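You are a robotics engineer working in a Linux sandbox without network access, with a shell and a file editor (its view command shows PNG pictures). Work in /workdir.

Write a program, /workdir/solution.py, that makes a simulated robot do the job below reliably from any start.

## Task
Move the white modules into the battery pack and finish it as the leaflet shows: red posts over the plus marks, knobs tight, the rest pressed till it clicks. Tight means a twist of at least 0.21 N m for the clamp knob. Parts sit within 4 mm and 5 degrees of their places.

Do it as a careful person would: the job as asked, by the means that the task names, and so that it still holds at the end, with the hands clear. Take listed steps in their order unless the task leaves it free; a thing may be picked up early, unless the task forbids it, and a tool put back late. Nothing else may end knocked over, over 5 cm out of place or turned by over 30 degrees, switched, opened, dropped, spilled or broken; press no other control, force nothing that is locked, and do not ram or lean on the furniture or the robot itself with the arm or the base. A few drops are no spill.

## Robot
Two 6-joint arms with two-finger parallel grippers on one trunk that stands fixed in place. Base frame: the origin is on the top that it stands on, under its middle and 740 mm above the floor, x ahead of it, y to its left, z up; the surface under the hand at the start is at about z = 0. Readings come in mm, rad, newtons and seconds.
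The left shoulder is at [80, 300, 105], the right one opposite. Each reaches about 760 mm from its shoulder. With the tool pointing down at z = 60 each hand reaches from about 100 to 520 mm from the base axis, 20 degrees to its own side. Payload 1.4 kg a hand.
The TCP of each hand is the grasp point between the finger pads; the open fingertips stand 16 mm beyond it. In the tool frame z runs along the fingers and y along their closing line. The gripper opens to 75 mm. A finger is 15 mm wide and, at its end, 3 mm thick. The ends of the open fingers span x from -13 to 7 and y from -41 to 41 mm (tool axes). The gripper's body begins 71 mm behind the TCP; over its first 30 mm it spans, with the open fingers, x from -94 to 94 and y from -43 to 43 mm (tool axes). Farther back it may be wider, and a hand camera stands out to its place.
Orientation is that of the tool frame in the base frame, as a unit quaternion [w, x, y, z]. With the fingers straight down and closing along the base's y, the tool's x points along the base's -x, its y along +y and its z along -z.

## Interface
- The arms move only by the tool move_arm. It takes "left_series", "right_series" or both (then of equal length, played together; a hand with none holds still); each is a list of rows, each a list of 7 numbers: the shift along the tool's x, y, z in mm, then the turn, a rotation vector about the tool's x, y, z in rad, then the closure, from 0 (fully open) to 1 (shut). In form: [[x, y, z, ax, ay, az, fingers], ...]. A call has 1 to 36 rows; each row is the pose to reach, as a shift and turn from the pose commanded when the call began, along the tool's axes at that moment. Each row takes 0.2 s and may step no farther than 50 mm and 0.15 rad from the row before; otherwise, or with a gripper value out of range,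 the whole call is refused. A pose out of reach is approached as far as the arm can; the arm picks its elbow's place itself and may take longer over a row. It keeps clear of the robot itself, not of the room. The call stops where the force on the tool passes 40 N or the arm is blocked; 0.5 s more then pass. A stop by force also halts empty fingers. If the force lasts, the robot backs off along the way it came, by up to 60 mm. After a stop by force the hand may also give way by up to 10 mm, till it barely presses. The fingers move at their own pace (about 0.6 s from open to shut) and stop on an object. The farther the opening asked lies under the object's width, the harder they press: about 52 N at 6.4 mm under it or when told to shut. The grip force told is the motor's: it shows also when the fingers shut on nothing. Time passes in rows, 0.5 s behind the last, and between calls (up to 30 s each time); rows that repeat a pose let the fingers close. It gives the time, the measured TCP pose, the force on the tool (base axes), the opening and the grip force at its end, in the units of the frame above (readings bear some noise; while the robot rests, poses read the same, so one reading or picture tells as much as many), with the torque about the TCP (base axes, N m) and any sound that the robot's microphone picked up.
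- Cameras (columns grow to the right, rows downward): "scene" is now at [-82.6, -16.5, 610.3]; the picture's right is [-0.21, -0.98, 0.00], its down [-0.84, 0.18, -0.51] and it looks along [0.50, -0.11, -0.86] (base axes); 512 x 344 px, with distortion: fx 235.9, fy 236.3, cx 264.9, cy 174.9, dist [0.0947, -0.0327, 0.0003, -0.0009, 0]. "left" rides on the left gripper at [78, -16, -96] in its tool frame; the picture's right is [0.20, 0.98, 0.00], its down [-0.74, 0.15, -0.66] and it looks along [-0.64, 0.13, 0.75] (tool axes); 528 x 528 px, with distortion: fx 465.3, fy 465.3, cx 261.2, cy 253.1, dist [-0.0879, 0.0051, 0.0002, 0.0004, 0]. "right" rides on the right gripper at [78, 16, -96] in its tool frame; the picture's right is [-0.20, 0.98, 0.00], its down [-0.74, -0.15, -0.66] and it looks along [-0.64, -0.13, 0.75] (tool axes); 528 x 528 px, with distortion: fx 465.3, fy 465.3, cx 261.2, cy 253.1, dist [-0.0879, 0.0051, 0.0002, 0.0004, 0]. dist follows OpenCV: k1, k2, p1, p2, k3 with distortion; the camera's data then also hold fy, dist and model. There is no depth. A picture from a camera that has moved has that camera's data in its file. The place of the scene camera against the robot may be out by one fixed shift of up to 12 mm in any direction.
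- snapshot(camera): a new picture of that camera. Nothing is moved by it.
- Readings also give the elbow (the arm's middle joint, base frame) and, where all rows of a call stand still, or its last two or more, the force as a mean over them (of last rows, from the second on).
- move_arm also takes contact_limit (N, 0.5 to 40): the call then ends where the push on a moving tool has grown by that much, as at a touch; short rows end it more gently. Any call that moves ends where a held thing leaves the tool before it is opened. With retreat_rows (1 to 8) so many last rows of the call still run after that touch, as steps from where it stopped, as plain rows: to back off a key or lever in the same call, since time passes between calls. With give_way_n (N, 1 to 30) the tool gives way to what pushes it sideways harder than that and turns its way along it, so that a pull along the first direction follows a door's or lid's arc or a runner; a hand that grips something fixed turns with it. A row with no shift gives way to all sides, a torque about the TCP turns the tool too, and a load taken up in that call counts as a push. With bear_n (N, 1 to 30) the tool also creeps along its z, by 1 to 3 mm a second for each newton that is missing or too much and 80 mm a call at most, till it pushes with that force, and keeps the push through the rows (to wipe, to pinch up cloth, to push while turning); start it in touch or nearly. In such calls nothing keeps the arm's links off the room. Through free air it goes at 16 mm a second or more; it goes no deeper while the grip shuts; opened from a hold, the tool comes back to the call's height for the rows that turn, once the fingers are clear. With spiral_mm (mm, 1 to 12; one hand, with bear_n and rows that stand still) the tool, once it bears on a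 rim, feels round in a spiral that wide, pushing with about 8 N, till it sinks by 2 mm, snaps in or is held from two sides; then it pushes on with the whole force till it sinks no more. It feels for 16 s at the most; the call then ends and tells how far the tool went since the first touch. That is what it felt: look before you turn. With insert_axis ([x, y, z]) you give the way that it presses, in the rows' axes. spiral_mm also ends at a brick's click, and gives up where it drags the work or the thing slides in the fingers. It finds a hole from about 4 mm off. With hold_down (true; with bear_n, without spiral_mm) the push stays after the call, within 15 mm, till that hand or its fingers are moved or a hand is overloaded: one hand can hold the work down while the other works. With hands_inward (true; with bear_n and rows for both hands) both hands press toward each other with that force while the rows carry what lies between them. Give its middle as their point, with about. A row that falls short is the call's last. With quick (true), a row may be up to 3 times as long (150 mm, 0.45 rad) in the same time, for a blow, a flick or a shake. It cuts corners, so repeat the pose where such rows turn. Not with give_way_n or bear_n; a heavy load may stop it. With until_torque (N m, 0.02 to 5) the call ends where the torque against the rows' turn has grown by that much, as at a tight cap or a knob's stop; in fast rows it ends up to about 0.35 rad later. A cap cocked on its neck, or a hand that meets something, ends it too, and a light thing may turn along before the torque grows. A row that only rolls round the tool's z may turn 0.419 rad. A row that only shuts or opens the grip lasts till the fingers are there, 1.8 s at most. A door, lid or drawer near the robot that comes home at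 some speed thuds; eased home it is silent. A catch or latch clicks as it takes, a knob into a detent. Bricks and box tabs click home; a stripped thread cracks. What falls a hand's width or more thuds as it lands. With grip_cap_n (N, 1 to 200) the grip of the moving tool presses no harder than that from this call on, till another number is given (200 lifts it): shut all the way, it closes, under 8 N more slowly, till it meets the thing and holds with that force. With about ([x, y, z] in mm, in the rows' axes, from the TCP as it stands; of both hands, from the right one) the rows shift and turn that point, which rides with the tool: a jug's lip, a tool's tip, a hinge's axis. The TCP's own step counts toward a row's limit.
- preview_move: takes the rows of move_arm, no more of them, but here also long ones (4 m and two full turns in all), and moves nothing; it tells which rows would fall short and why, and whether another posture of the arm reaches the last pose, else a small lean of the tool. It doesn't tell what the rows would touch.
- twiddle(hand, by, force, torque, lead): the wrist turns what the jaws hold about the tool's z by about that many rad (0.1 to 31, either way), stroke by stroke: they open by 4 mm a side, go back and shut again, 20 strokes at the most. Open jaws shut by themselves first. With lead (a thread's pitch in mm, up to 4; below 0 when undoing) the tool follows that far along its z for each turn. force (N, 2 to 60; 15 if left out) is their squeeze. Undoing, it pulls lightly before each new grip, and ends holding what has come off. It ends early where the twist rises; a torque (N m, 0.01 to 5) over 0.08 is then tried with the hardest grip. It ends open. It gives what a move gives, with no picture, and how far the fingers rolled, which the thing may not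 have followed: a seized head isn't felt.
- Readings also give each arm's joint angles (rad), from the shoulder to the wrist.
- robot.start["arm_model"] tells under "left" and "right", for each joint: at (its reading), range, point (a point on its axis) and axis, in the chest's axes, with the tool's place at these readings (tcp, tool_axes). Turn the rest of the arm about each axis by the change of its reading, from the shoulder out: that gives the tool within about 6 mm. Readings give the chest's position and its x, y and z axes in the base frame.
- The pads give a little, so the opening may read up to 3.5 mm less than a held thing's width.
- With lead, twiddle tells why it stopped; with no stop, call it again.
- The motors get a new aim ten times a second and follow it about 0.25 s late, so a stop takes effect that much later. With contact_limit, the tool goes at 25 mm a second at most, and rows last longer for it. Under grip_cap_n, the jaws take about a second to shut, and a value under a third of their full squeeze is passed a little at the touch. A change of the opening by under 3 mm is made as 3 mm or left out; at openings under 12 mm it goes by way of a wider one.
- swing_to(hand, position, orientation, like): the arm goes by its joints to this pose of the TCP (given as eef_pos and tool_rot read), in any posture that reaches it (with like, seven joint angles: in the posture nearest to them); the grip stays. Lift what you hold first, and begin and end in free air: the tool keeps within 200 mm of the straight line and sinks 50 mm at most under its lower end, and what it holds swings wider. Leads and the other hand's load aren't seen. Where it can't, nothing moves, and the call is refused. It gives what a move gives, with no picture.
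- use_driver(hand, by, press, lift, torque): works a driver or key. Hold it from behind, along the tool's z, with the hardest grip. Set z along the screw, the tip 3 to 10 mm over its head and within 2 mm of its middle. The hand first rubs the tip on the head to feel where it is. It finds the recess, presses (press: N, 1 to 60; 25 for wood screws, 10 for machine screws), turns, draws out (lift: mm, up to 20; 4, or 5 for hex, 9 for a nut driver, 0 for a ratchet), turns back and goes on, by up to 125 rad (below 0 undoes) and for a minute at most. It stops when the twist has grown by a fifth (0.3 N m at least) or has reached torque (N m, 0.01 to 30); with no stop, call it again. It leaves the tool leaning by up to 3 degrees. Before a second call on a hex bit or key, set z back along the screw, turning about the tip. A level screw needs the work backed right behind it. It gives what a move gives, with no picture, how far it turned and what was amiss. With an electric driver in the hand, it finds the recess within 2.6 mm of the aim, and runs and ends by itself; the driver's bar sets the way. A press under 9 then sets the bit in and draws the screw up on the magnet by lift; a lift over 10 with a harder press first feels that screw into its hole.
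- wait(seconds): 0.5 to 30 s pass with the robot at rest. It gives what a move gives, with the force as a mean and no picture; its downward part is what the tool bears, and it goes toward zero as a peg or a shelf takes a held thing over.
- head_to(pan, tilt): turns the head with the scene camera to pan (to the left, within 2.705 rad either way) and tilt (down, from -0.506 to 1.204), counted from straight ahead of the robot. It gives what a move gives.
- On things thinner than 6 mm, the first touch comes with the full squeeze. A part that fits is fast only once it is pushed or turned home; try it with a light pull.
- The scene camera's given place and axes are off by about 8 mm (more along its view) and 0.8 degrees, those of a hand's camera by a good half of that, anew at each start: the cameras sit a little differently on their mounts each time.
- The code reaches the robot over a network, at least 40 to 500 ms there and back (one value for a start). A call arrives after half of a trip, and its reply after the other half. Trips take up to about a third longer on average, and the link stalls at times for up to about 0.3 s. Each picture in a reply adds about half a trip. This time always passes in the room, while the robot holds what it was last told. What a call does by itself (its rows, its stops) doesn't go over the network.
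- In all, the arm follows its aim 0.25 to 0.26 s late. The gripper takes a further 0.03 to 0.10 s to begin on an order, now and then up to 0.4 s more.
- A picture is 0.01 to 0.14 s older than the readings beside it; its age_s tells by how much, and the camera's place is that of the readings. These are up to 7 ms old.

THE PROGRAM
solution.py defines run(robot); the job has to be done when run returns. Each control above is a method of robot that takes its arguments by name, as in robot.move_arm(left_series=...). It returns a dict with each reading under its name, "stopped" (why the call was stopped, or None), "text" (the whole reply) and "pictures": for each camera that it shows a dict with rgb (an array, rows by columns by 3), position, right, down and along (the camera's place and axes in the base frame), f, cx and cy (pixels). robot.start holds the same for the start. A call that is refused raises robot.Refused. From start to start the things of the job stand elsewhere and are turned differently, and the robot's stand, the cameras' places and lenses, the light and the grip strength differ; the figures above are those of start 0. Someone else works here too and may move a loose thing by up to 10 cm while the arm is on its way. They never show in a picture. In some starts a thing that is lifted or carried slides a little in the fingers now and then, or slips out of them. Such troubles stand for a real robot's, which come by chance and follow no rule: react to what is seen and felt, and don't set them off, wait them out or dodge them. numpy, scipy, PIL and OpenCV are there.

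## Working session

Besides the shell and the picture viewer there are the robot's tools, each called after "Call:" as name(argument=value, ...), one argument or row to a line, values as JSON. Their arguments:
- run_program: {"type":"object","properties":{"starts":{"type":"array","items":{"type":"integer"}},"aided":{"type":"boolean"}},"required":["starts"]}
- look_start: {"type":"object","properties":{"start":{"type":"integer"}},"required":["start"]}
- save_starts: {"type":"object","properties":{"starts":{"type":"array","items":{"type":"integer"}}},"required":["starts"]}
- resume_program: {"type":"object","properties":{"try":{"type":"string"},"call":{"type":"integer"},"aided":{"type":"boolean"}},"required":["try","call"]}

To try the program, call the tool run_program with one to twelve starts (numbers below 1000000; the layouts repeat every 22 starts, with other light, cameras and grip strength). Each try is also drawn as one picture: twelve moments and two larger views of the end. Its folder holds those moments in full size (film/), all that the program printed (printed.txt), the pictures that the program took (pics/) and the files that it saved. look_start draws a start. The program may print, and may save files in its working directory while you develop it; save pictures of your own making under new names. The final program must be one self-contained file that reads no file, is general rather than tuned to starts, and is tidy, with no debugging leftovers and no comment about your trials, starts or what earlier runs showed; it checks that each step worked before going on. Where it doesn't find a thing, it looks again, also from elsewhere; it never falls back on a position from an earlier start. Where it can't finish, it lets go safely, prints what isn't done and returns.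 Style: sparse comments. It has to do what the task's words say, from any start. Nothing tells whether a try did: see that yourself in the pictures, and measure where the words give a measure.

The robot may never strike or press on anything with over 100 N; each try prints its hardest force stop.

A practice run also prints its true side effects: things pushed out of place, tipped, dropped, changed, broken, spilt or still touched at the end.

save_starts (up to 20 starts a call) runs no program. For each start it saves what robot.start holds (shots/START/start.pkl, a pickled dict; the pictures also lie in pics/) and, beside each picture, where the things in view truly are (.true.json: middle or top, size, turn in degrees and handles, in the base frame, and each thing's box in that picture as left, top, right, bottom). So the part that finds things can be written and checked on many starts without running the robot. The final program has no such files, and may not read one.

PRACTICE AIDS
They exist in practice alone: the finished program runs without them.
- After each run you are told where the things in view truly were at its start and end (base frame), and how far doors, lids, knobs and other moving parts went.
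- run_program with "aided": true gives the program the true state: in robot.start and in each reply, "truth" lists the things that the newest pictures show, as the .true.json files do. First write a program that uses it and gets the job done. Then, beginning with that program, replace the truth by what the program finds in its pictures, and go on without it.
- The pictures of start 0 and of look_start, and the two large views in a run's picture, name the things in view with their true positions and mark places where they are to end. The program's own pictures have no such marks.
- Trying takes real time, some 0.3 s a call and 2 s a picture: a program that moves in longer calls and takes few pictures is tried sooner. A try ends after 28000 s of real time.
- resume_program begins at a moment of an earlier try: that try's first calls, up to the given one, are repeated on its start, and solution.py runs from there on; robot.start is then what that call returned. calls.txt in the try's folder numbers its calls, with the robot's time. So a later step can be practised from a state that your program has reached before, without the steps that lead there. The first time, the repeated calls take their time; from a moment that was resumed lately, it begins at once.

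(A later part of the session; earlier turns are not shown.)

```bash
cd /workdir && cat src/h_plan.py src/i_cell.py
```

```text
# Planning: room for the arm, paths, and the grasps and stopovers that bring a part to its place.

ROOMY, HEADROOM, LEAST_MARGIN = 15.0, 88.0, 0.04
READY = np.array([0.0, -0.35, 1.55, 1.25, 0.0, 0.0])


class Stop:
    """A place for a part; mouth is the height over it at which the part meets the rim of what takes it."""

    def __init__(self, where, turn=0.0, mouth=0.0, base=None, seat=None, cost=0.0):
        self.where, self.turn, self.mouth, self.base, self.seat, self.cost = where, turn, mouth, base, seat, cost

    def pose(self, rise=0.0):
        return shifted(self.where() @ flat(0, 0, self.turn), (0, 0, rise))


def berth(hand, tools, q, gaps):
    """How far the hand, at these poses, stays outside the room that the robot keeps clear about itself."""
    fingers = np.vstack([FINGER_BALLS * (1, s, 1, 1) for s in BOTH])
    balls = np.vstack([fingers, HAND_BALLS * (1, SIDE[hand], 1, 1)])
    P = np.einsum("nij,kj->nki", tools[:, :3, :3], balls[:, :3]) + tools[:, None, :3, 3]
    P[:, :4] += np.sign(fingers[:, 1:2]) * (np.reshape(gaps, (-1, 1)) / 2 * tools[:, :3, 1])[:, None]
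    shoulder = Rotation.from_euler("ZY", q[:, :2]).as_matrix()
    origin = arm_foot(hand) + np.column_stack([20 * np.cos(q[:, 0]), 20 * np.sin(q[:, 0]), np.full(len(q), 105)])
    least = np.full(len(q), np.inf)
    for points, rods in ((P, FIXED_RODS), ((P - origin[:, None]) @ shoulder, SHOULDER_RODS)):
        for a, b, radius in rods:
            along = np.subtract(b, a)
            off = points - a - np.clip((points - a) @ along / (along @ along), 0, 1)[..., None] * along
            least = np.minimum(least, (np.linalg.norm(off, axis=-1) - balls[:, 3]).min(1) - radius)
    return least


def turns_of(kind):
    return np.arange(0, 2 * math.pi - 0.01, kind.period if kind.period > 1 else math.pi / 6)


class Planner:
    def __init__(self, world, ground):
        self.world, self.ground = world, ground

    def offset(self, hand):
        return self.world.x[self.world.at[hand]][OFFSET]

    def margin(self, hand, T):
        return ik(hand, T, self.offset(hand))[1]

    def obstacles(self, hand=None, without=None):
        found = [(t.shape, t.T) for t in self.world.things if not t.hand and t is not without] + [(TRUNK, np.eye(4))]
        for other in HANDS if hand else ():
            if other != hand:
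                arm = self.world.arms[other]
                frames = chain(other, arm.q + self.offset(other))
                found += [(LINKS[0], frames[0])] + list(zip(BERTHS, frames))[1:]
                found += [(arm.held.shape, self.world.where(arm.held))] if arm.held else []
        return found

    @staticmethod
    def room_for(shape, T, obstacles, most=ROOMY):
        return min([most] + [gap_between(shape, T, other, at, most) for other, at in obstacles])

    @staticmethod
    def hand_parts(T, gap, held):
        return [(fingers_shape(round(gap)), T, 0), (CASING, T, 2)] + ([(held.shape, T @ held.T, 0)] if held else [])

    def lowest(self, T, gap, held):
        return min(apply(at, shape.hull)[:, 2].min() - extra for shape, at, extra in self.hand_parts(T, gap, held))

    def room(self, hand, T, gap, obstacles, held=None, most=ROOMY):
        """The least distance of arm, hand and load from the table and the obstacles; the bulkier parts need more."""
        q = ik(hand, T)[0]
        frames = chain(hand, q)
        least = min(most, self.lowest(T, gap, held), berth(hand, T[None], q[None], gap)[0] - 3)
        for shape, at, extra in self.hand_parts(T, gap, held):
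            least = self.room_for(shape, at, obstacles, least + extra) - extra
        if held:
            least = self.room_for(held.shape, T @ held.T, list(zip(LINKS, frames))[:2], least)
        for shape, at in list(zip(LINKS, frames))[2:]:
            least = min(least, apply(at, shape.hull)[:, 2].min() - 8, self.room_for(shape, at, obstacles, least + 8) - 8)
        return least

    def opening(self, hand, T, width, obstacles):
        """The gap to open to at a grasp, and the room that is then left on the fingers' tighter side."""
        best = (-np.inf, FULL_GAP)
        for gap in np.minimum(width + np.array([20, 14, 10, 7]), FULL_GAP):
            if (gap - width) / 2 > best[0]:
                best = max(best, (min(self.room(hand, T, gap, obstacles, most=8), (gap - width) / 2), float(gap)))
        return best[::-1]

    def clear_rise(self, thing, T):
        obstacles = self.obstacles(without=thing)
        rises = (h for h in range(20, 120, 8) if self.room_for(thing.shape, shifted(T, (0, 0, h)), obstacles) > 7)
        return next(rises, 120)

    def raised(self, hand, q, height):
        """A posture with the tool at that height: straight up as far as that goes, then by the shoulder."""
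        T = fk(hand, q)
        for z in np.arange(T[2, 3] + 10, height + 5, 10):
            higher, margin = ik(hand, shifted(T, (0, 0, z - T[2, 3])))
            if margin < 0.08:
                break
            q = higher
        while fk(hand, q)[2, 3] < height - 6 and q[1] > -1.2:
            q = q - (0, 0.02, 0, 0, 0, 0)
        return q

    def detours(self, hand, start, goal):
        """Postures to go by, the plainest first."""
        low = max(fk(hand, q)[2, 3] for q in (start, goal))
        yield []
        ups = [[self.raised(hand, q, low + h) for q in (start, goal)] for h in (0, 25, 55, 90, 140, 200)]
        yield from ups
        tucked = [np.concatenate([q[:1], READY[1:5], q[5:]]) for q in (start, goal)]
        yield from ([up[0], *tucked, up[1]] for up in ups[2:5:2])
        yield tucked
        rng = self.world.rng
        for _ in range(150):
            ends = [((start, goal), *ups)[k][side] for side, k in enumerate(rng.integers(0, 4, 2))]
            between = np.clip(ends + rng.normal(size=(2, 6)) * (0.5, 0.3, 0.4, 0.4, 0.3, 0.6), Q_LOW + 0.45, Q_HIGH - 0.1)
            yield [ends[0], *between[rng.random(2) < 0.65], ends[1]]

    def path(self, hand, goal):
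        """Rows of joint readings from where the arm is to the readings goal, high enough for what may have been moved."""
        arm, obstacles = self.world.arms[hand], self.obstacles(hand)

        def survey(q):
            T = self.world.arm_pose(hand, q, arm.way)
            return self.room(hand, T, arm.gap, obstacles, arm.held), self.lowest(T, arm.gap, arm.held), T[:3, 3]

        rooms, heights, ends = map(np.array, zip(survey(arm.q), survey(goal)))
        best = (np.inf, None)
        for count, between in enumerate(self.detours(hand, arm.q, goal)):
            rows, lack = rows_through(hand, [arm.q, *between, goal]), 0.0
            for q in rows[:-1]:
                room, height, at = survey(q)
                far = np.linalg.norm(ends - at, axis=1)
                lack = max(lack, min(ROOMY - 1, *(rooms - 2 + 0.2 * far)) - room, 0.2 * (min(HEADROOM, *(heights - 6 + 0.6 * far)) - height))
                lack = lack if room > min(7, *(rooms - 2 + 0.05 * far)) else np.inf
                if lack >= best[0]:
                    break
            best = min(best, (lack, rows), key=lambda option: option[0])
            if best[0] <= 0.3 * max(count - 8, 0):
                return best[1]
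        raise NoWay(f"no free way for the {hand} arm")

    def spots(self, thing, most=32):
        """Free places on the table, the roomiest first."""
        size = np.sort(thing.shape.high - thing.shape.low)[1] / 2
        room = self.ground.room(self.obstacles(without=thing))
        cells = self.ground.points
        usable = (room > size + 14) & (cells[..., 0] > 70) & (cells[..., 0] < 540) & (np.abs(cells[..., 1]) < 560)
        merit = np.where(usable, np.minimum(room - size, 70) - 0.12 * np.abs(cells[..., 1]), -np.inf)
        found = []
        while len(found) < most and np.isfinite(merit.max()):
            found.append(cells[np.unravel_index(merit.argmax(), merit.shape)])
            merit[np.linalg.norm(cells - found[-1], axis=-1) < 65] = -np.inf
        return found

    def table_stops(self, thing):
        """Places on the table, with the part lying as it is laid out or, less safely, standing on its foot."""
        rests = thing.kind.rests
        ways = [(rests[0], 0.0)] + [(rests[-1], 2.5)] * (thing.kind in (MONITOR, PLUG))
        return [Stop(lambda T=flat(*spot[:2], yaw) @ rest: T, cost=cost) for spot in self.spots(thing) for rest, cost in ways
                for yaw in np.arange(12) * math.pi / 6]

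    def costs(self, tools, grasps, rises, margins):
        """For each pose of a part, hand and grasp: how awkward it is, by the arm's limits and the tool's lean."""
        lean = np.arccos(np.clip(-tools[..., 2, 2], -1, 1))
        lowest = np.minimum((tools[..., 2, :3] @ CASING.hull.T).min(-1) - 3, (tools[..., 2, :3] @ fingers_shape(40).hull.T).min(-1))
        base = np.where((lean < 1.12) & (lowest + tools[..., 2, 3] > 0.5), 1.5 * lean ** 2 + [g.cost for g in grasps], np.inf)
        above = tools.copy()
        above[..., 2, 3] += np.array(rises)[:, None]
        gaps, costs = np.broadcast_to([g.span + 10 for g in grasps], lean.shape), []
        for hand in HANDS:
            q, margin = ik(hand, tools, self.offset(hand))
            margin = np.minimum(margin, self.margin(hand, above) + 0.02)
            cost = np.where(margin > margins, base + 30 * np.maximum(0.3 - margin, 0) ** 2 + 60 * np.maximum(0.085 - margin, 0), np.inf)
            near = np.isfinite(cost) & (tools[..., 0, 3] < 330)
            if near.any():
                clear = berth(hand, tools[near], q[near], gaps[near])
                cost[near] += np.where(clear > 4, np.maximum(22 - clear, 0) ** 2 / 90, np.inf)
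            costs.append(cost)
        return np.stack(costs, 1)

    def makeshifts(self, thing, shunned, most=30):
        """Grasps off the middle or askew by which a part that lies badly can be taken at all."""
        grasps = [Grasp(g.T, g.width, g.cost + 1 + (skew / 0.2) ** 2, skew, thing.T[2, :3])
                  for g in thing.kind.grasps + thing.kind.makeshifts for skew in fan(0.42, 0.14)]
        cost = self.costs(np.array([[thing.T @ g.entry for g in grasps]]), grasps, [12], LEAST_MARGIN)[0] + aversion(grasps, shunned)
        obstacles, found = self.obstacles(without=thing), []
        for k in np.argsort(cost, axis=None)[:min(np.isfinite(cost).sum(), 400)]:
            hand, grasp = HANDS[k // len(grasps)], grasps[k % len(grasps)]
            if len(found) < most and self.opening(hand, thing.T @ grasp.entry, grasp.span, obstacles)[1] > 0.8:
                found.append(grasp)
        return found

    def drag(self, thing, shunned):
        """Hand, grasp over its far edge and shift by which a part that is out of reach can be drawn nearer, if there are any."""
        up, obstacles = thing.T[2, :3], self.obstacles(without=thing)
        grasps = [Grasp(shifted(g.T, -up * abs(tilt) * g.width / 7), g.width, g.cost + (tilt / 0.25) ** 2, tilt, np.cross(g.T[:3, 1], up), 12)
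                  for g in thing.kind.makeshifts if g.T[:3, 2] @ up < -0.75 for tilt in fan(0.6, 0.1)]
        cost = self.costs(np.array([[thing.T @ g.entry for g in grasps]]), grasps, [12], LEAST_MARGIN)[0] + aversion(grasps, shunned)
        for k in np.argsort(cost, axis=None)[:min(np.isfinite(cost).sum(), 300)]:
            hand, grasp = HANDS[k // len(grasps)], grasps[k % len(grasps)]
            T, inward = thing.T @ grasp.entry, unit((arm_foot(hand) - thing.T[:3, 3]) * (1, 1, 0))
            if self.opening(hand, T, grasp.span, obstacles)[1] > 0.8:
                shifts = [np.zeros(3)]
                for turn in (0, 0.4, -0.4, 0.8, -0.8):
                    for shift in np.arange(10, 121, 10)[:, None] * (rz(turn) @ inward):
                        if self.room_for(thing.shape, shifted(thing.T, shift), obstacles) < min(10, self.room_for(thing.shape, thing.T, obstacles)) or \
                                self.margin(hand, shifted(T, shift)) < LEAST_MARGIN or self.room(hand, shifted(T, shift), grasp.span + 7, obstacles) < 0.8:
                            break
                        shifts.append(shift)
                shift = max(shifts, key=lambda shift: shift @ inward)
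                if shift @ inward > 25:
                    return hand, grasp, shift
        return None

    def route(self, thing, goals, stopovers=(), shunned=()):
        """The cheapest way to one of the goals: its cost, and hand, grasp and stop of its first leg; None if there is none."""
        best = self.search(thing, goals, [], shunned)
        if best is None or best[0] > 4:
            stopovers = list(stopovers) + self.table_stops(thing)
            best = self.search(thing, goals, stopovers, shunned)
            if not thing.hand and (best is None or best[0] > 6):
                best = self.search(thing, goals, stopovers, shunned, self.makeshifts(thing, shunned)) or best
        return best

    def search(self, thing, goals, stopovers, shunned, makeshifts=()):
        plain, ends = len(thing.kind.grasps), slice(1, 1 + len(goals))
        grasps = thing.kind.grasps + ([Grasp(inv(thing.T), thing.width)] if thing.hand else list(makeshifts))
        stops = [None] + goals + stopovers
        poses = [self.world.where(thing)] + [stop.pose() for stop in stops[1:]]
        tools = np.array(poses)[:, None] @ np.array([g.T for g in grasps])
        tools[0] = poses[0] @ np.array([g.entry for g in grasps])
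        rises = [12] + [self.clear_rise(thing, goals[0].pose())] * len(goals) + [25 + stop.mouth for stop in stopovers]
        margins = np.full(tools.shape[:2], 0.085)
        margins[0] = margins[:, plain:] = LEAST_MARGIN
        puts = self.costs(tools, grasps, rises, margins)
        puts[0] += aversion(grasps, shunned)
        if thing.kind is KNOB:
            for k, hand in enumerate(HANDS):
                puts[ends, k] += 25 * (1 + tools[ends, :, 2, 2]).clip(0) ** 0.5 + (ik(hand, tools[ends])[0][..., 5] + 1.6).clip(0)
        picks = puts.copy()
        picks[1:, :, plain:] = np.inf
        puts[1:] += np.array([stop.cost for stop in stops[1:]])[:, None, None]
        if thing.hand:
            puts[ends, :, -1] += 5 * thing.setbacks ** 2
            picks[0] = np.inf
            picks[0, HANDS.index(thing.hand), -1] = 0
        else:
            puts[[bool(stop and stop.base) for stop in stops], :, plain:] = np.inf
        picks, puts = picks.reshape(len(stops), -1), puts.reshape(len(stops), -1)
        obstacles, checked = self.obstacles(without=thing), {(0, picks[0].argmin())} if thing.hand else set()
        for _ in range(900):
            total, legs = cheapest(picks, puts, len(goals))
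            if not np.isfinite(total):
                return None
            touched = {(node, label) for start, label, stop in legs for node in (start, stop)}
            if checked.issuperset(touched):
                _, label, stop = legs[0]
                return total, HANDS[label // len(grasps)], grasps[label % len(grasps)], stops[stop]
            for node, label in touched - checked:
                checked.add((node, label))
                hand, k = HANDS[label // len(grasps)], label % len(grasps)
                room = self.opening(hand, tools[node, k], grasps[k].width if node else grasps[k].span, obstacles)[1]
                more = 0.15 * max(6 - room, 0) if room > (-0.5 if thing.hand and k == plain else 0.8) else np.inf
                if node > len(goals) and not stops[node].base:
                    more += 2 * (room < 3)
                    if self.room_for(thing.shape, poses[node], obstacles) < 12:
                        puts[node] = np.inf
                picks[node, label] += more
                puts[node, label] += more
        return None

    def view_pose(self, hand, target, distance, aside=0.0):
        """A free pose of the tool from which its camera sees a point, from about that far and that far round."""
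        other = next(name for name in HANDS if name != hand)
        screens = [(TRUNK, np.eye(4)), (CASING, self.world.tool(other))] + list(zip(LINKS, chain(other, self.world.arms[other].q)))
        arm, mount, obstacles = self.world.arms[hand], self.world.mount(hand), self.obstacles(hand)
        bearing = math.atan2(*(target - arm_foot(hand))[1::-1])
        eye, sight = mount[:3, 3], mount[:3, :3] @ unit((0, -0.2, 1))
        grid = np.meshgrid(fan(3.0, 0.3), fan(0.75, 0.15), fan(0.6, 0.3), (0.7, 0.85, 1, 1.2, 1.5))
        turn, lean, tilt, farther = (values.ravel() for values in grid)
        tools = np.tile(np.eye(4), (len(turn), 1, 1))
        tools[:, :3, :3] = Rotation.from_euler("ZYX", np.column_stack([bearing + turn, math.pi - lean, tilt])).as_matrix()
        tools[:, :3, 3] = target - np.einsum("nij,nj->ni", tools[:, :3, :3], eye + sight * distance * farther[:, None])
        q, margins = ik(hand, tools, self.offset(hand))
        costs = np.abs(turn - aside) + 1.5 * np.abs(lean + 0.3) + 3 * np.abs(farther - 1) + 2 * np.abs(tilt)
        usable = np.flatnonzero((margins > 0.1) & (q[:, 0] * SIDE[hand] > -1.75) & (tools[:, 2, 3] > HEADROOM + 30))
        for k in usable[np.argsort(costs[usable])][:300]:
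            line = np.linspace(apply(tools[k], eye), target, 20)[:-1]
            own = list(zip(LINKS, chain(hand, q[k])))[:2]
            if all(shape.distance(apply(inv(at), line), 15) > 8 for shape, at in screens + own) and \
                    self.room(hand, tools[k], arm.gap, obstacles, arm.held, 30) > 25:
                return tools[k]
        return None


def aversion(grasps, shunned):
    """For each hand and grasp: a cost for being like those that have failed."""
    return np.array([[sum(2.5 * math.exp(-angle_between(failed.entry, g.entry) / 0.3) for by, failed in shunned if by == hand)
                      for g in grasps] for hand in HANDS])


def cheapest(picks, puts, goals, stopover=3.0):
    """The cheapest chain of at most four legs from node 0 to one of the next nodes: its cost and (start, label, stop) of each."""
    labels = np.arange(picks.shape[1])
    to = puts[1:1 + goals].argmin(0) + 1
    values, steps = [puts[to, labels]], [(to, None)]
    for _ in range(3 * (len(picks) > 1 + goals)):
        onward = picks + values[-1]
        onward[:1 + goals] = np.inf
        through = puts + onward.min(1)[:, None] + stopover
        to = through.argmin(0)
        values.append(through[to, labels])
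        steps.append((to, onward.argmin(1)))
    totals = picks[0] + np.array(values)
    depth, label = np.unravel_index(totals.argmin(), totals.shape)
    legs, start = [], 0
    for to, following in steps[depth::-1]:
        legs.append((start, label, to[label]))
        start, label = to[label], None if following is None else following[to[label]]
    return float(totals.min()), legs


def rows_through(hand, postures):
    """Joint readings, row by row, along straight lines between postures, slowing down at each."""
    rows = []
    for a, b in zip(postures, postures[1:]):
        poses = [fk(hand, a + s * (b - a)) for s in np.linspace(0, 1, 6)]
        length = sum(max(np.linalg.norm(B[:3, 3] - A[:3, 3]) / 36, angle_between(A, B) / 0.11) for A, B in zip(poses, poses[1:]))
        count = math.ceil(length) + 3
        speed = np.minimum(np.minimum(np.arange(count) + 1, count - np.arange(count) - 0.5), 3)
        rows += [a + s * (b - a) for s in np.cumsum(speed) / speed.sum()] if length > 0.01 else []
    return rows or [postures[-1]]


# Both arms and the cameras together: getting about, and finding what is on the table.

PARKED = np.array([1.35, -0.05, 1.0, 1.3, 0.0, 0.0])


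class Cell:
    def __init__(self, robot):
        self.robot, self.world = robot, World()
        self.arms = {hand: Arm(robot, self.world, hand) for hand in HANDS}
        self.arms["left"].other, self.arms["right"].other = self.arms["right"], self.arms["left"]
        self.eyes = Eyes(robot, self.world)
        self.planner = Planner(self.world, self.eyes.ground)
        self.parked = set()

    @property
    def chassis(self):
        return self.world.all(CHASSIS)[0]

    def go(self, hand, q):
        self.arms[hand].follow(self.planner.path(hand, q))
        if self.arms[hand].adrift:
            self.arms[hand].anchor()

    def park(self, hand):
        if hand not in self.parked:
            self.go(hand, PARKED * (SIDE[hand], 1, 1, 1, 1, 1))
            self.parked.add(hand)

    def take_up(self, hand):
        """Makes a hand the working one, with the other out of its way."""
        self.park(self.arms[hand].other.hand)
        self.parked.discard(hand)
        return self.arms[hand]

    def travel(self, hand, T):
        self.go(hand, self.take_up(hand).joints_for(T))

    def nearer_hand(self, point):
        return "left" if point[1] > 0 else "right"

    def look_at(self, point, distance=330.0, aside=0.0, hands=HANDS):
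        """Looks at a point with a hand's camera; gives the things that fit, or None where there is no such view."""
        point = np.asarray(point, float)
        for hand in sorted(hands, key=lambda hand: hand != self.nearer_hand(point)):
            if np.linalg.norm(point - arm_foot(hand)) < 900:
                self.take_up(hand)
                T = self.planner.view_pose(hand, point, distance, aside)
                with contextlib.suppress(NoWay):
                    if T is not None:
                        self.travel(hand, T)
                        return self.eyes.look(hand)
        return None

    def scan(self, pans=(0.0, 0.6, -0.6), tilt=1.0):
        for hand in HANDS:
            self.park(hand)
        for pan in pans:
            self.robot.head_to(pan=pan, tilt=tilt)
            self.eyes.look("scene")

    def lift_clear(self):
        """Raises both hands from where they start, straight up."""
        for hand, arm in self.arms.items():
            arm.follow(rows_through(hand, [arm.posture.q, self.planner.raised(hand, arm.posture.q, 240)]))

    def calibrate(self, hand):
        middle = apply(self.chassis.T, (0, -24, 10))
        toward = unit((arm_foot(hand) - middle) * (1, 1, 0)) * max(np.linalg.norm(arm_foot(hand) - middle) - 520, 0)
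        for distance, aside in ((400, 0), (300, 0.9), (300, -0.9)):
            self.look_at(middle + toward, distance, aside, [hand])

    def search(self, kinds, patient=True, looks=30):
        """Follows up leads and looks over the table that nothing accounts for, till none of these kinds is missing."""
        eyes, ground = self.eyes, self.eyes.ground
        fresh = np.min([np.linalg.norm(ground.points - arm_foot(hand), axis=-1) for hand in HANDS], axis=0) < 740
        for leaflet in self.world.all(LEAFLET):
            x, y, _ = np.moveaxis(apply(inv(leaflet.T), ground.points), -1, 0)
            fresh &= (np.abs(x) > 235 + 0.4 * y) | (y < -15)
        lost = [eyes.last_seen.pop(kind) for kind in kinds if kind in eyes.last_seen]
        for count in range(looks if patient else 6 * len(lost)):
            wanted = set(kinds) & set(eyes.missing())
            if not wanted:
                break
            if count == 12:
                self.scan()
            eyes.leads = [(kind, T, score) for kind, T, score in eyes.leads if eyes.lacks(kind) and eyes.is_vacant(kind, T)]
            leads = [3 * score * ground.near(apply(T, kind.shape.middle), 25) for kind, T, score in eyes.leads if kind in wanted]
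            worth = np.max([0.6 * ground.unexplained(self.planner.obstacles()) + 0.01 * ground.outline] + leads, axis=0)
            worth = worth + sum(1.5 * ground.near(point, 130) * ground.outline for point in lost)
            place = ground.points[np.unravel_index((worth * fresh).argmax(), worth.shape)]
            fresh = fresh * (1 - 0.75 * ground.near(place, 80))
            self.look_at(place, 330, (0, 0.8, -0.8)[count % 3])
            dbg('search', [k.name for k in wanted], place) #dbg

    def survey(self):
        for hand in HANDS:
            self.world.fit(hand, self.eyes.view_of(hand, self.robot.start["pictures"][hand]), None)
        self.lift_clear()
        self.scan()
        if not self.world.all(CHASSIS):
            self.scan((0.3, -0.3), 0.85)
            self.search([CHASSIS])
        if not self.world.all(CHASSIS):
            raise Trouble("the chassis was not found")
        for hand in HANDS:
            self.calibrate(hand)
        self.search(KINDS, looks=12)
```

```bash
cd /workdir && cat src/j_job.py
```

```text
# Picking a part up and setting it down.

SLIDES = ((spread((0.3, 0.1, 0.3), (0.2, 0.6, 0.2)), 14), (spread((4, 0.5, 4), (1, 8, 1)), 30), (spread((8, 1, 8), (2, 20, 2)), 30))
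SEATED = spread((0.4, 0.4, 0.3), (0.3, 0.3, 0.3))
TRIES = ((0, 0), (0, 0), (0, 0), (2, 0), (-2, 0), (0, 0), (0, 2), (0, -2), (4, 0), (-4, 0))
FINGERTIPS = np.array([(0, -20, 10), (0, 20, 10)])


def key_points(kind):
    """Points on a part's foot that have to meet their places."""
    reach = {FRAME: (STUD, 0), LINK: (BAY / 2, 0), MODULE: (25, 58), SPACER: (0, 47), MONITOR: (20, 0), PLUG: (15, 0)}.get(kind, (0, 0))
    return np.array([(s * reach[0], s * reach[1], 0) for s in BOTH])


def heading(T):
    return yaw_of(T @ pose(R=ry(math.pi)))


def top_of(thing):
    return apply(thing.T, thing.shape.hull)[:, 2].max()


class Handler(Cell):
    def __init__(self, robot):
        super().__init__(robot)
        self.shunned = []

    @property
    def held(self):
        return next((thing for thing in self.world.things if thing.hand), None)

    def failed_grasps(self, thing):
        return [(hand, grasp) for who, hand, grasp in self.shunned if who is thing]

    def backed_off(self, hand, T, rise):
        """A pose that much higher, backed along the tool as far as the arm's reach allows."""
        back = -T[:3, 2] / max(-T[2, 2], 0.7)
        options = [shifted(T, rise * (s * back + (1 - s) * Z)) for s in (1, 0.5, 0, 1.5)]
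        return max(options, key=lambda option: min(self.planner.margin(hand, option), 0.12))

    def lift(self, hand, rise):
        arm = self.arms[hand]
        if self.planner.margin(hand, shifted(arm.tool, (0, 0, rise))) > 0.02:
            arm.move(shifted(arm.tool, (0, 0, rise)), 10, touching=True)
        else:
            arm.follow(rows_through(hand, [arm.posture.q, self.planner.raised(hand, arm.posture.q, arm.reading[2, 3] + rise + 6)]),
                       touching=True)

    def see_target(self, hand, thing, sd):
        self.world.loosen(thing.at, sd)
        if thing not in self.eyes.look(hand):
            if thing in self.world.things:
                self.eyes.lose(thing)
            raise Trouble(f"the {thing} is not where it was")

    def see_load(self, thing, others=()):
        """Fits the held thing, which may have slid, and the things that it is to meet."""
        hand, world = thing.hand, self.world
        if not self.arms[hand].holds(thing.width):
            raise Trouble(f"the {thing} has slipped")
        view, before = self.eyes.take(hand), world.P.copy()
        for doubt, gate in SLIDES:
            world.loosen(thing.at, doubt, thing.T[:3, 3])
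            was = thing.T #dbg
            if (world.fit(hand, view, thing, least=FITS, gate=gate) or 0) >= FITS:
                if gate > 14 or world.last_fit['share'] < 0.5: dbg('load', doubt[0], '%.2f %.1f' % (world.last_fit['share'], world.last_fit['surprise']), mmdeg(difference(thing.T, was))) #dbg
                break
        else:
            dbg('LOAD NOT SEEN') #dbg
            world.P = before
            world.loosen(thing.at, 3 * SLIDES[0][0], thing.T[:3, 3])
        self.eyes.track(hand, view, others)
        helper = self.arms[hand].other.hand
        if helper not in self.parked:
            was = inv(self.chassis.T) @ world.where(thing) #dbg
            world.loosen(thing.at, spread((1, 0, 1), (0, 0.5, 0)), thing.T[:3, 3])
            self.eyes.track(helper, self.eyes.take(helper), [*others, thing])
            dbg('helper', mmdeg(difference(inv(self.chassis.T) @ world.where(thing), was))) #dbg

    def bring_helper(self, thing):
        """Sets the other hand's camera where it sees the held thing from another side."""
        helper = self.arms[thing.hand].other.hand
        points = apply(self.world.where(thing), key_points(thing.kind))
        target = min(points, key=lambda point: np.linalg.norm(point - arm_foot(helper)))
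        across = math.atan2(*self.world.tool(thing.hand)[1::-1, 1]) - math.atan2(*(target - arm_foot(helper))[1::-1])
        T = self.planner.view_pose(helper, target, 230, wrap(across, math.pi))
        if T is not None:
            self.parked.discard(helper)
            with contextlib.suppress(NoWay):
                self.go(helper, self.arms[helper].joints_for(T))

    def take_hold(self, thing, hand, grasp):
        arm = self.take_up(hand)

        def tool_at(rise=0.0):
            return self.backed_off(hand, thing.T @ grasp.entry, rise)

        self.shunned.append((thing, hand, grasp))
        gap = self.planner.opening(hand, tool_at(), grasp.span, self.planner.obstacles(without=thing))[0]
        dbg('pick', thing, hand, 'lean %.0f gap %.0f' % (math.acos(-tool_at()[2, 2]) / DEG, gap), thing.T[:3, 3], '' if grasp in thing.kind.grasps else 'MAKESHIFT %s %.0f' % (apply(grasp.T, (0, 0, 10)), angle_between(grasp.T, grasp.entry) / DEG)) #dbg
        depth = top_of(thing) - apply(tool_at(), (0, 0, 16))[2]
        arm.closure = 1 - gap / FULL_GAP
        self.travel(hand, tool_at(depth + 35))
        self.see_target(hand, thing, spread((2, 2, 0), (0, 0, 2)))
        arm.move(tool_at(depth + 6))
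        self.see_target(hand, thing, spread((0.5, 0.5, 0), (0, 0, 0.5)))
        arm.settle(tool_at(depth + 6), FINGERTIPS, 0.3 * (gap - grasp.span), 3)
        arm.move(tool_at(), 10)
        self.eyes.track(hand, self.eyes.take(hand), [thing])
        if arm.miss(tool_at(), FINGERTIPS) > 7 or not arm.settle(tool_at(), FINGERTIPS, 1.3, 3) < 4:
            raise Trouble(f"the fingers do not get round the {thing}")
        off = mmdeg(difference(inv(tool_at()) @ arm.tool, np.eye(4))) #dbg
        arm.grip(0)
        dbg('at grasp', off, 'gap', arm.posture.gap, grasp.width) #dbg

    def draw_nearer(self, thing, hand, grasp, shift):
        arm = self.arms[hand]
        self.take_hold(thing, hand, grasp)
        before = arm.tool
        arm.move(shifted(before, shift), 8, touching=True)
        arm.grip(min(grasp.span + 14, FULL_GAP))
        thing.T = shifted(thing.T, (arm.tool - before)[:3, 3] * (1, 1, 0))
        arm.move(shifted(arm.tool, 55 * -arm.tool[:3, 2]), 10, touching=True)
        self.see_target(hand, thing, spread((12, 12, 0), (0, 0, 12)))

    def pick(self, thing, hand, grasp):
        arm, world, rise = self.arms[hand], self.world, self.planner.clear_rise(thing, thing.T)
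        self.take_hold(thing, hand, grasp)
        if not arm.holds(grasp.width):
            world.loosen(thing.at, spread((4, 4, 0), (0, 0, 6)))
            raise Trouble(f"the {thing} was missed")
        world.attach(thing, hand, grasp)
        if grasp not in thing.kind.grasps:
            world.loosen(thing.at, spread((2, 0.5, 2), (3, 4, 3)), thing.T[:3, 3])
            thing.setbacks, rise = 1, rise + 15
        self.lift(hand, rise)
        self.see_load(thing)
        self.shunned.pop()

    def height_over(self, thing, stop):
        return apply(inv(stop.pose()) @ self.world.where(thing), key_points(thing.kind))[:, 2].max()

    def enter(self, thing, stop, has_entered):
        """Lowers the held thing onto a stop, looking and aiming anew till it has gone in."""
        hand, world = thing.hand, self.world
        arm = self.take_up(hand)
        beside = [t for t in world.things if t is stop.base or stop.seat and t.kind.mass and not t.loose]

        def tool_at(rise):
            return stop.pose(rise) @ inv(thing.T)

        def off(): #dbg
            return mmdeg(difference(inv(stop.pose()) @ world.where(thing), np.eye(4))) #dbg
        dbg('put', thing, stop.seat and stop.seat.local[:3, 3], 'lean %.0f' % (math.acos(-tool_at(0)[2, 2]) / DEG), stop.pose()[:3, 3]) #dbg
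        self.travel(hand, tool_at(self.planner.clear_rise(thing, stop.pose()) + 8))
        self.see_load(thing, beside)
        arm.push_at = apply(thing.T, thing.shape.middle)
        for attempt, (ahead, aside) in enumerate(TRIES):
            if self.planner.margin(hand, tool_at(0)) < 0.01 or self.planner.opening(hand, tool_at(0), thing.width, self.planner.obstacles())[1] < -2:
                raise Trouble(f"the {thing} has shifted in the fingers")
            aim = rz(heading(arm.tool)) @ (ahead, aside, 0)
            arm.move(shifted(tool_at(stop.mouth + 5), aim), 10)
            if attempt == (thing.kind is not FRAME) and stop.base:
                self.bring_helper(thing)
            self.see_load(thing, beside)
            if stop.base:
                arm.settle(shifted(tool_at(stop.mouth + 3), aim), apply(thing.T, key_points(thing.kind)), 0.8)
            over = off() #dbg
            arm.sounds.clear()
            arm.move(shifted(tool_at(-1), aim), 6, push=3)
            dbg('over', over, 'down', off(), arm.sounds) #dbg
            if has_entered():
                return
        raise Trouble(f"the {thing} does not go in")

    def put(self, thing, stop):
        self.enter(thing, stop, lambda: not stop.base or self.height_over(thing, stop) < min(stop.mouth - 3, 8))
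        self.let_go(thing, stop)

    def let_go(self, thing, stop):
        hand, world = thing.hand, self.world
        arm = self.take_up(hand)
        gap = self.planner.opening(hand, arm.tool, thing.width, self.planner.obstacles())[0]
        if stop.seat:
            world.detach(thing, stop.pose(), SEATED, world.place(stop.base))
            thing.loose = False
        elif stop.base:
            world.detach(thing, stop.pose(), 2 * SEATED, world.place(stop.base))
        else:
            off = difference(world.where(thing), stop.pose()) * (1, 1, 0, 0, 0, 1)
            world.detach(thing, nudged(stop.pose(), off), spread((2, 2, 0.3), (0.5, 0.5, 2)), world.place(thing))
        arm.relax()
        arm.grip(gap)
        arm.move(self.backed_off(hand, arm.tool, top_of(thing) - apply(arm.tool, (0, 0, 16))[2] + 25), 10)

    def recover(self):
        """After a mishap: finds out what the hands still hold, and lifts them clear."""
        for hand, arm in self.arms.items():
            thing = arm.posture.held
            if hand in self.parked:
                continue
            if thing and not arm.holds(thing.width):
                self.world.detach(thing, self.world.where(thing), SEATED, None)
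                self.eyes.lose(thing)
            with contextlib.suppress(Trouble):
                if arm.push:
                    arm.relax()
                if arm.closure == 1 and not arm.posture.held:
                    arm.grip(arm.posture.gap + 12)
                load = arm.posture.held
                lowest = apply(self.world.where(load), load.shape.hull)[:, 2].min() if load else arm.tool[2, 3] - 16
                if lowest < 115:
                    self.lift(hand, 125 - lowest)
```

```bash
cd /workdir && cat src/k_work.py src/x_log.py src/x_run.py
```

```text
# The job: the leaflet's steps, in their order.

NOTCH, KNOB_GAP, KNOB_TOOL = 7.2 * DEG, 48.0, 112.0
THREAD_TOP, PITCH, TIGHT = 82.3, 1.0, 0.4
CLICKING = (LINK, RED_CAP, BLACK_CAP, MONITOR, PLUG)


class Seat:
    """A part's place in the chassis; mouth is the height over it at which the part meets the rim of what takes it."""

    def __init__(self, kind, x, y, z, mouth, yaw=0.0):
        self.kind, self.local, self.mouth = kind, flat(x, y, yaw, z), mouth
        self.thing, self.fast, self.turns = None, False, 0.0


def leaflet_steps():
    return [[Seat(MODULE, (k - 1.5) * BAY, 0, FLOOR, 18, k * math.pi) for k in range(4)],
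            [Seat(SPACER, k * BAY, 0, FLOOR, 57) for k in range(-2, 3)],
            [Seat(FRAME, 0, 0, 68, 16)],
            [Seat(KNOB, s * STUD, 0, THREAD_TOP, 2) for s in BOTH],
            [Seat(LINK, k * BAY, POST if k else -POST, 70.5, 11.5) for k in range(-1, 2)],
            [Seat(RED_CAP, 1.5 * BAY, -POST, 70.3, 11.7)],
            [Seat(BLACK_CAP, -1.5 * BAY, -POST, 70.3, 11.7)],
            [Seat(MONITOR, -75, -94, 12, 9.2)],
            [Seat(PLUG, 75, -94, 12, 9.2)]]


class Job(Handler):
    def __init__(self, robot):
        super().__init__(robot)
        self.steps = leaflet_steps()

    def seat_pose(self, seat):
        T = self.chassis.T @ seat.local
        if seat.kind in (LINK, RED_CAP, BLACK_CAP):
            posts = np.array([apply(inv(T) @ module.T, (0, s * POST, 59.5)) for module in self.world.all(MODULE) for s in BOTH])
            posts = posts[np.linalg.norm(posts, axis=1) < 45]
            slope = (posts[-1, 1] - posts[0, 1]) / (posts[-1, 0] - posts[0, 0]) if len(posts) > 1 else 0.0
            T = T @ flat(*posts.mean(0)[:2], slope)
        return T

    def route(self, thing, seats):
        kind = thing.kind
        goals = [Stop(functools.partial(self.seat_pose, seat), turn, seat.mouth, self.chassis, seat)
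                 for seat in seats for turn in turns_of(kind)]
        sockets = [Stop(lambda s=stand: s.T @ pose((44 if kind is PLUG else -44, 0, 6.7)), turn, 9.3, stand)
                   for stand in self.world.all(STAND) for turn in (0, math.pi) if kind in (MONITOR, PLUG)]
        return self.planner.route(thing, goals, sockets, self.failed_grasps(thing))

    def clicked(self, arm, most):
        """Presses harder step by step; gives whether a click was heard."""
        for force in range(8, most + 1, 4):
            if arm.heard("snap", "click"):
                break
            arm.follow([arm.joints_for(shifted(arm.tool, (0, 0, -2)))], push=force)
            dbg('press', force, arm.tool[:3, 3], arm.sounds) #dbg
        return arm.heard("snap", "click")

    def fit_in(self, thing, stop):
        seat, arm = stop.seat, self.arms[thing.hand]
        if seat.kind is KNOB:
            self.enter(thing, stop, lambda: self.start_thread(thing, stop))
        else:
            self.enter(thing, stop, lambda: self.height_over(thing, stop) < min(stop.mouth - 3, 8))
            self.take_up(arm.hand)
            seat.fast = self.clicked(arm, 28 if seat.kind in CLICKING else 8) or seat.kind not in CLICKING
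        seat.thing = thing
        self.let_go(thing, stop)
        self.check(seat, arm.hand)

    def check(self, seat, hand):
        """Makes sure by sight that a part sits in its place; if not, it counts as loose again."""
        thing, world = seat.thing, self.world
        meant = inv(self.chassis.T) @ thing.T
        if thing in self.eyes.look(hand):
            return
        dbg('NOT SEEN SEATED') #dbg
        for aside in (0.6, -0.6):
            world.loosen(thing.at, spread(2, 2))
            if thing in (self.look_at(thing.T[:3, 3], 240, aside) or ()):
                off = difference(inv(self.chassis.T) @ thing.T, meant)
                dbg('seen', mmdeg(off)) #dbg
                if np.linalg.norm(off[:3]) < 3.5 and np.linalg.norm(off[3:5]) < 4 * DEG:
                    return
                break
        else:
            self.eyes.lose(thing)
        seat.thing, seat.fast, seat.turns, thing.loose = None, False, 0.0, True
        raise Trouble(f"the {thing} does not sit in its place")

    def press_home(self, seat):
        """Presses a part from above with the shut fingers till it clicks."""
        thing = seat.thing
        obstacles = self.planner.obstacles(without=thing)
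        for x in (0, -22, 22) if seat.kind is LINK else (0,):
            point = apply(thing.T, (x, 0, thing.shape.high[2]))
            tools = [pose(point, down(yaw, lean)) @ pose((0, 0, -16)) for lean in (0, 0.2, -0.2) for yaw in np.arange(12) * math.pi / 6]
            options = [(min(self.planner.margin(hand, shifted(T, (0, 0, 20))), 0.3) + T[2, 2] ** 2 - 0.1 * (hand in self.parked), hand, T)
                       for hand in HANDS for T in tools if self.planner.margin(hand, T) > 0.08 and self.planner.room(hand, T, 0, obstacles) > 3]
            if not options:
                continue
            _, hand, T = max(options, key=lambda option: option[0])
            arm = self.take_up(hand)
            arm.closure, arm.push_at = 1.0, np.array([0, 0, 16])
            self.travel(hand, shifted(T, (0, 0, 25)))
            local = inv(thing.T) @ T
            self.eyes.look(hand)
            arm.settle(shifted(thing.T @ local, (0, 0, 6)), np.array([(0, 0, 16)]), 1.2)
            arm.sounds.clear()
            arm.move(thing.T @ local, 6, push=3)
            heard = self.clicked(arm, 32)
            arm.relax()
            arm.move(shifted(arm.tool, (0, 0, 25)), 10, touching=True)
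            if heard:
                break
        seat.fast = True
        self.check(seat, next(hand for hand in HANDS if hand not in self.parked))

    def orbit(self, hand, T, axis, way):
        """Poses of the tool round a knob, as far as the arm's limits and the room allow."""
        obstacles = [(shape, at) for shape, at in self.planner.obstacles(hand) if shape in (LEAFLET.shape, TRUNK, *BERTHS)]
        poses = [T]
        while len(poses) < 40:
            T = pose(axis) @ flat(0, 0, way * NOTCH) @ pose(-axis) @ T
            if self.planner.margin(hand, T) < 0.06 or self.planner.room(hand, T, KNOB_GAP, obstacles) < 8:
                break
            poses.append(T)
        return poses

    def start_thread(self, thing, stop):
        """Turns a knob onto its stud and tries it with a light pull."""
        arm, T = self.take_up(thing.hand), stop.pose() @ inv(thing.T)
        arm.follow([arm.joints_for(P) for P in self.orbit(arm.hand, T, stop.pose()[:3, 3], -1)], push=3, until_torque=0.35)
        turn, low = wrap(heading(arm.tool) - heading(T) + 2.5) - 2.5, arm.tool
        arm.follow([arm.joints_for(shifted(low, (0, 0, 5)))], push=-3)
        caught = arm.tool[2, 3] - low[2, 3] < 3.5 and arm.holds(thing.width)
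        dbg('thread', turn / DEG, 'rise', arm.tool[2, 3] - low[2, 3]) #dbg
        if caught:
            stop.turn, stop.seat.turns = stop.turn + turn, -turn / (2 * math.pi)
        else:
            arm.follow([arm.joints_for(shifted(low, (0, 0, 12)))], touching=True)
        return caught

    def wind(self, seat, until=99.0):
        """Screws a knob down, stroke by stroke, till it is tight or has made that many turns."""
        knob, world, width = seat.thing, self.world, KNOB.grasps[0].width

        def hold(yaw, rise=0.0):
            return pose(apply(self.chassis.T, (*seat.local[:2, 3], KNOB_TOOL + rise)), down(yaw))

        def rows(turns):
            return [arm.joints_for(hold(start - turn)) for turn in turns]

        def turned():
            return wrap(start - heading(arm.tool) - 2.5) + 2.5

        circle = np.array([hold(yaw) for yaw in np.arange(50) * NOTCH])
        hand = max(HANDS, key=lambda h: np.clip(self.planner.margin(h, circle), 0, 0.25).sum() + 0.3 * (h not in self.parked))
        arm, T = self.take_up(hand), hold(math.atan2(*(knob.T[:3, 3] - arm_foot(hand))[1::-1]))
        back, on = (self.orbit(hand, T, T[:3, 3], way) for way in (1, -1))
        start, stroke = heading(back[-1]), NOTCH * (len(back) + len(on) - 2)
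        arm.closure = 1 - KNOB_GAP / FULL_GAP
        self.travel(hand, hold(start - NOTCH, 25))
        self.eyes.look(hand)
        arm.move(hold(start), 10)
        for _ in range(40):
            arm.settle(hold(start), FINGERTIPS, 1.8, 3)
            arm.grip(0)
            if not arm.holds(width):
                raise Trouble("the knob was missed")
            end, twist = min(stroke, 2 * math.pi * (until - seat.turns)), 0.0
            if arm.follow(rows(np.arange(NOTCH, end + NOTCH / 2, NOTCH)), touching=True, until_torque=TIGHT - 0.02):
                for q in rows(np.arange(turned() + 0.06, stroke, 0.06)[:8]):
                    if twist < TIGHT and arm.holds(width):
                        arm.follow([q], touching=True)
                        twist = (STIFFNESS[5] * (q - arm.posture.q)[5] + arm.torque[2]) / 2
                        dbg('twist %.2f %.2f' % (twist, arm.torque[2])) #dbg
            seat.turns += turned() / (2 * math.pi)
            seat.fast = twist >= TIGHT and arm.holds(width)
            dbg('stroke %.0f turns %.2f' % (turned() / DEG, seat.turns), mmdeg(difference(arm.tool, hold(start - turned()))), '%.2f' % arm.torque[2], arm.posture.gap) #dbg
            arm.grip(KNOB_GAP)
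            if seat.fast or seat.turns > until - 0.05:
                break
            arm.follow(rows(np.append(np.arange(turned() - NOTCH, 0, -NOTCH), 0)))
        else:
            raise Trouble("the knob does not get tight")
        T = self.chassis.T @ flat(*seat.local[:2, 3], 0, max(THREAD_TOP - PITCH * seat.turns, 75.5))
        world.define(knob, pose(T[:3, 3], rz(heading(arm.tool) + math.pi / 2 - 18 * DEG)), spread((0.4, 0.4, 1), (0.3, 0.3, 10)), world.place(self.chassis))
        world.loosen(world.all(FRAME)[0].at, spread((0.5, 0.5, 0.5), (0.3, 0.3, 0)))
        arm.move(shifted(arm.tool, (0, 0, 30)), 10)
        fitted = self.eyes.look(hand)
        dbg('wound', knob in fitted, mmdeg(difference(inv(self.chassis.T) @ knob.T, np.eye(4)))) #dbg

    def clamp(self, seats):
        """Runs one knob down close to the frame before the other is tightened, so that the frame stays level."""
        near = THREAD_TOP - 76.8
        seats = sorted((seat for seat in seats if not seat.fast), key=lambda seat: self.nearer_hand(seat.thing.T[:3, 3]) in self.parked)
        if len(seats) == 2 and max(seat.turns for seat in seats) * PITCH < near - 0.1:
            self.wind(seats[0], near / PITCH)
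        else:
            self.wind(min(seats, key=lambda seat: seat.turns))

    def advance(self, seats):
        """Does the next thing that a step needs."""
        free, thing = [seat for seat in seats if not seat.thing], self.held
        unfinished = [seat for seat in seats if seat.thing and not seat.fast]
        if thing:
            route = self.route(thing, free)
            if route is None:
                self.set_down(thing)
                raise Trouble(f"no way was found for the {thing}")
            (self.fit_in if route[3].seat else self.put)(thing, route[3])
        elif unfinished and seats[0].kind is not KNOB:
            self.press_home(unfinished[0])
        elif not free:
            self.clamp(seats)
        else:
            self.fetch(free)

    def fetch(self, seats):
        kind = seats[0].kind
        self.search([kind] + [FULL_RACK] * (kind is SPACER), patient=not any(thing.loose for thing in self.world.all(kind)))
        loose = [thing for thing in self.world.all(kind) if thing.loose]
        routes = [(route, thing) for thing in loose for route in [self.route(thing, seats)] if route]
        if routes:
            (_, hand, grasp, _), thing = min(routes, key=lambda option: option[0][0])
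            dbg('costs', [round(r[0], 1) for r, t in routes]) #dbg
            return self.pick(thing, hand, grasp)
        for thing in loose:
            drag = self.planner.drag(thing, self.failed_grasps(thing))
            if drag:
                return self.draw_nearer(thing, *drag)
        raise Trouble(f"no {kind.name} was found within reach")

    def set_down(self, thing):
        route = self.planner.search(thing, self.planner.table_stops(thing), [], ())
        if route:
            self.put(thing, route[3])

    def work(self):
        if not self.world.things:
            self.survey()
        for seats in self.steps:
            mishaps = 0
            for _ in range(30 * len(seats)):
                if all(seat.fast for seat in seats):
                    break
                checkpoint(self) #dbg
                try:
                    self.advance(seats)
                except (Trouble, self.robot.Refused) as trouble:
                    print("Trying again:", trouble)
                    dbg('TROUBLE', trouble) #dbg
                    if CFG.get('halt'): raise #dbg
                    mishaps += 1
                    if self.held:
                        self.held.setbacks += 1
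                    self.recover()
                    if mishaps > 6 + 2 * len(seats):
                        break
            if not all(seat.fast for seat in seats):
                return

    def finish(self):
        for action in (self.recover, lambda: self.held and self.set_down(self.held), *(functools.partial(self.park, hand) for hand in HANDS)):
            with contextlib.suppress(Trouble, self.robot.Refused):
                action()
        left = [seat.kind.name for seats in self.steps for seat in seats if not seat.fast]
        print("Not done: " + ", ".join(left) if left else "The pack is finished.")
import os, sys, time, pickle, traceback, json
np.set_printoptions(precision=1,suppress=True,linewidth=170)
CFG=json.load(open('/workdir/cfg.json')) if os.path.exists('/workdir/cfg.json') else {}
class Log:
    def __init__(s,robot):
        s.robot=robot; s.calls=[]; s.start=robot.start; s.Refused=robot.Refused; s.base=0
    def __getattr__(s,name):
        if name.startswith('__'): raise AttributeError(name)
        def f(**kw):
            t0=time.time()
            r=getattr(s.robot,name)(**kw)
            SPENT[name]=SPENT.get(name,0)+time.time()-t0
            s.calls.append((name,kw,{k:v for k,v in r.items() if k!='pictures'},None))
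            if r.get('stopped'): dbg('STOPPED',r['stopped'].split(';')[0])
            odd=[k for k in r if k not in KNOWN and 'stopped in' not in k and 'stops so' not in k and 'joints allow' not in k and 'mean force' not in k]
            if odd: dbg('KEYS',{k:r[k] for k in odd})
            return r
        return f
    def save(s): pickle.dump(({},s.calls),open('log.pkl','wb'));pickle.dump(LAGS,open('lags.pkl','wb'))
    @property
    def n(s): return s.base+len(s.calls)
KNOWN=['taken','stopped','text','t','chest position','chest axes','head pan, tilt','pictures']+[h+'_'+k for h in HANDS for k in ('eef_pos','tool_rot','contact_force','torque','finger_gap','grasp_force','joint angles','elbow')]
LOG=[None];SPENT={};LAGS=[]
def mmdeg(d): return '[%.1f %.1f %.1f | %.1f %.1f %.1f]'%(*d[:3],*(d[3:]/DEG))
def dbg(*a):
    if LOG[0] is None: return print(*a)
    with open('dbg.txt','a') as f: print(LOG[0].n,*a,file=f)
def shared():
    d={}
    for k in KINDS:
        d['k'+k.name]=k;d['s'+k.name]=k.shape
        for i,g in enumerate(k.grasps): d['g%d%s'%(i,k.name)]=g
    for n in ('Job','World','Arm','Eyes','Planner','Ground','Thing','Posture','Lag','Seat','Grasp','Edges'): d['c'+n]=globals()[n]
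    return d
def dump(job,path):
    ids={id(v):k for k,v in shared().items()};ids[id(job.robot)]='robot'
    class P(pickle.Pickler):
        def persistent_id(s,o): return ids.get(id(o))
    P(open(path,'wb')).dump(job)
def load(path,robot):
    d=shared();d['robot']=robot
    class U(pickle.Unpickler):
        def persistent_load(s,k): return d.get(k)
    return U(open(path,'rb')).load()
class Enough(BaseException): pass
def checkpoint(job):
    if LOG[0] is None: return
    dump(job,'ck_%d.pkl'%LOG[0].n); dbg('---')
    if sum(s.thing is not None for st in job.steps for s in st)>=CFG.get('parts',99): raise Enough()
def run(robot):
    robot=LOG[0]=Log(robot);t0=time.time()
    try:
        if robot.start['t']>0:
            job=load('/workdir/runs/%s/ck_%d.pkl'%tuple(CFG['from']),robot);robot.base=CFG['from'][1]
            fresh=Job(robot)
            for k,v in vars(fresh).items(): job.__dict__.setdefault(k,v)
            for h in HANDS:
                for k,v in vars(fresh.arms[h]).items(): job.arms[h].__dict__.setdefault(k,v)
            for a,b in zip(sum(job.steps,[]),sum(fresh.steps,[])): a.__dict__.update({k:v for k,v in vars(b).items() if k not in ('thing','fast','turns')});a.__dict__.setdefault('turns',0);a.__dict__.setdefault('fast',a.thing is not None)
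            job.eyes.__dict__.setdefault('last_seen',{})
            for t in job.world.things: t.__dict__.setdefault('setbacks',0)
        else: job=Job(robot)
        if CFG.get('exp'): exec(open('/workdir/'+CFG['exp']).read(),dict(globals(),job=job,robot=robot))
        else: job.work();job.finish()
    except Enough: pass
    except Exception: dbg(''.join(l for l in traceback.format_exc().splitlines(True) if l.startswith('  File') or not l.startswith(' '))); print(traceback.format_exc().splitlines()[-1])
    print(robot.n,'calls %.0fs'%(time.time()-t0),{k:int(v) for k,v in SPENT.items()})
    dump(job,'ck_end.pkl')
    robot.save()
```

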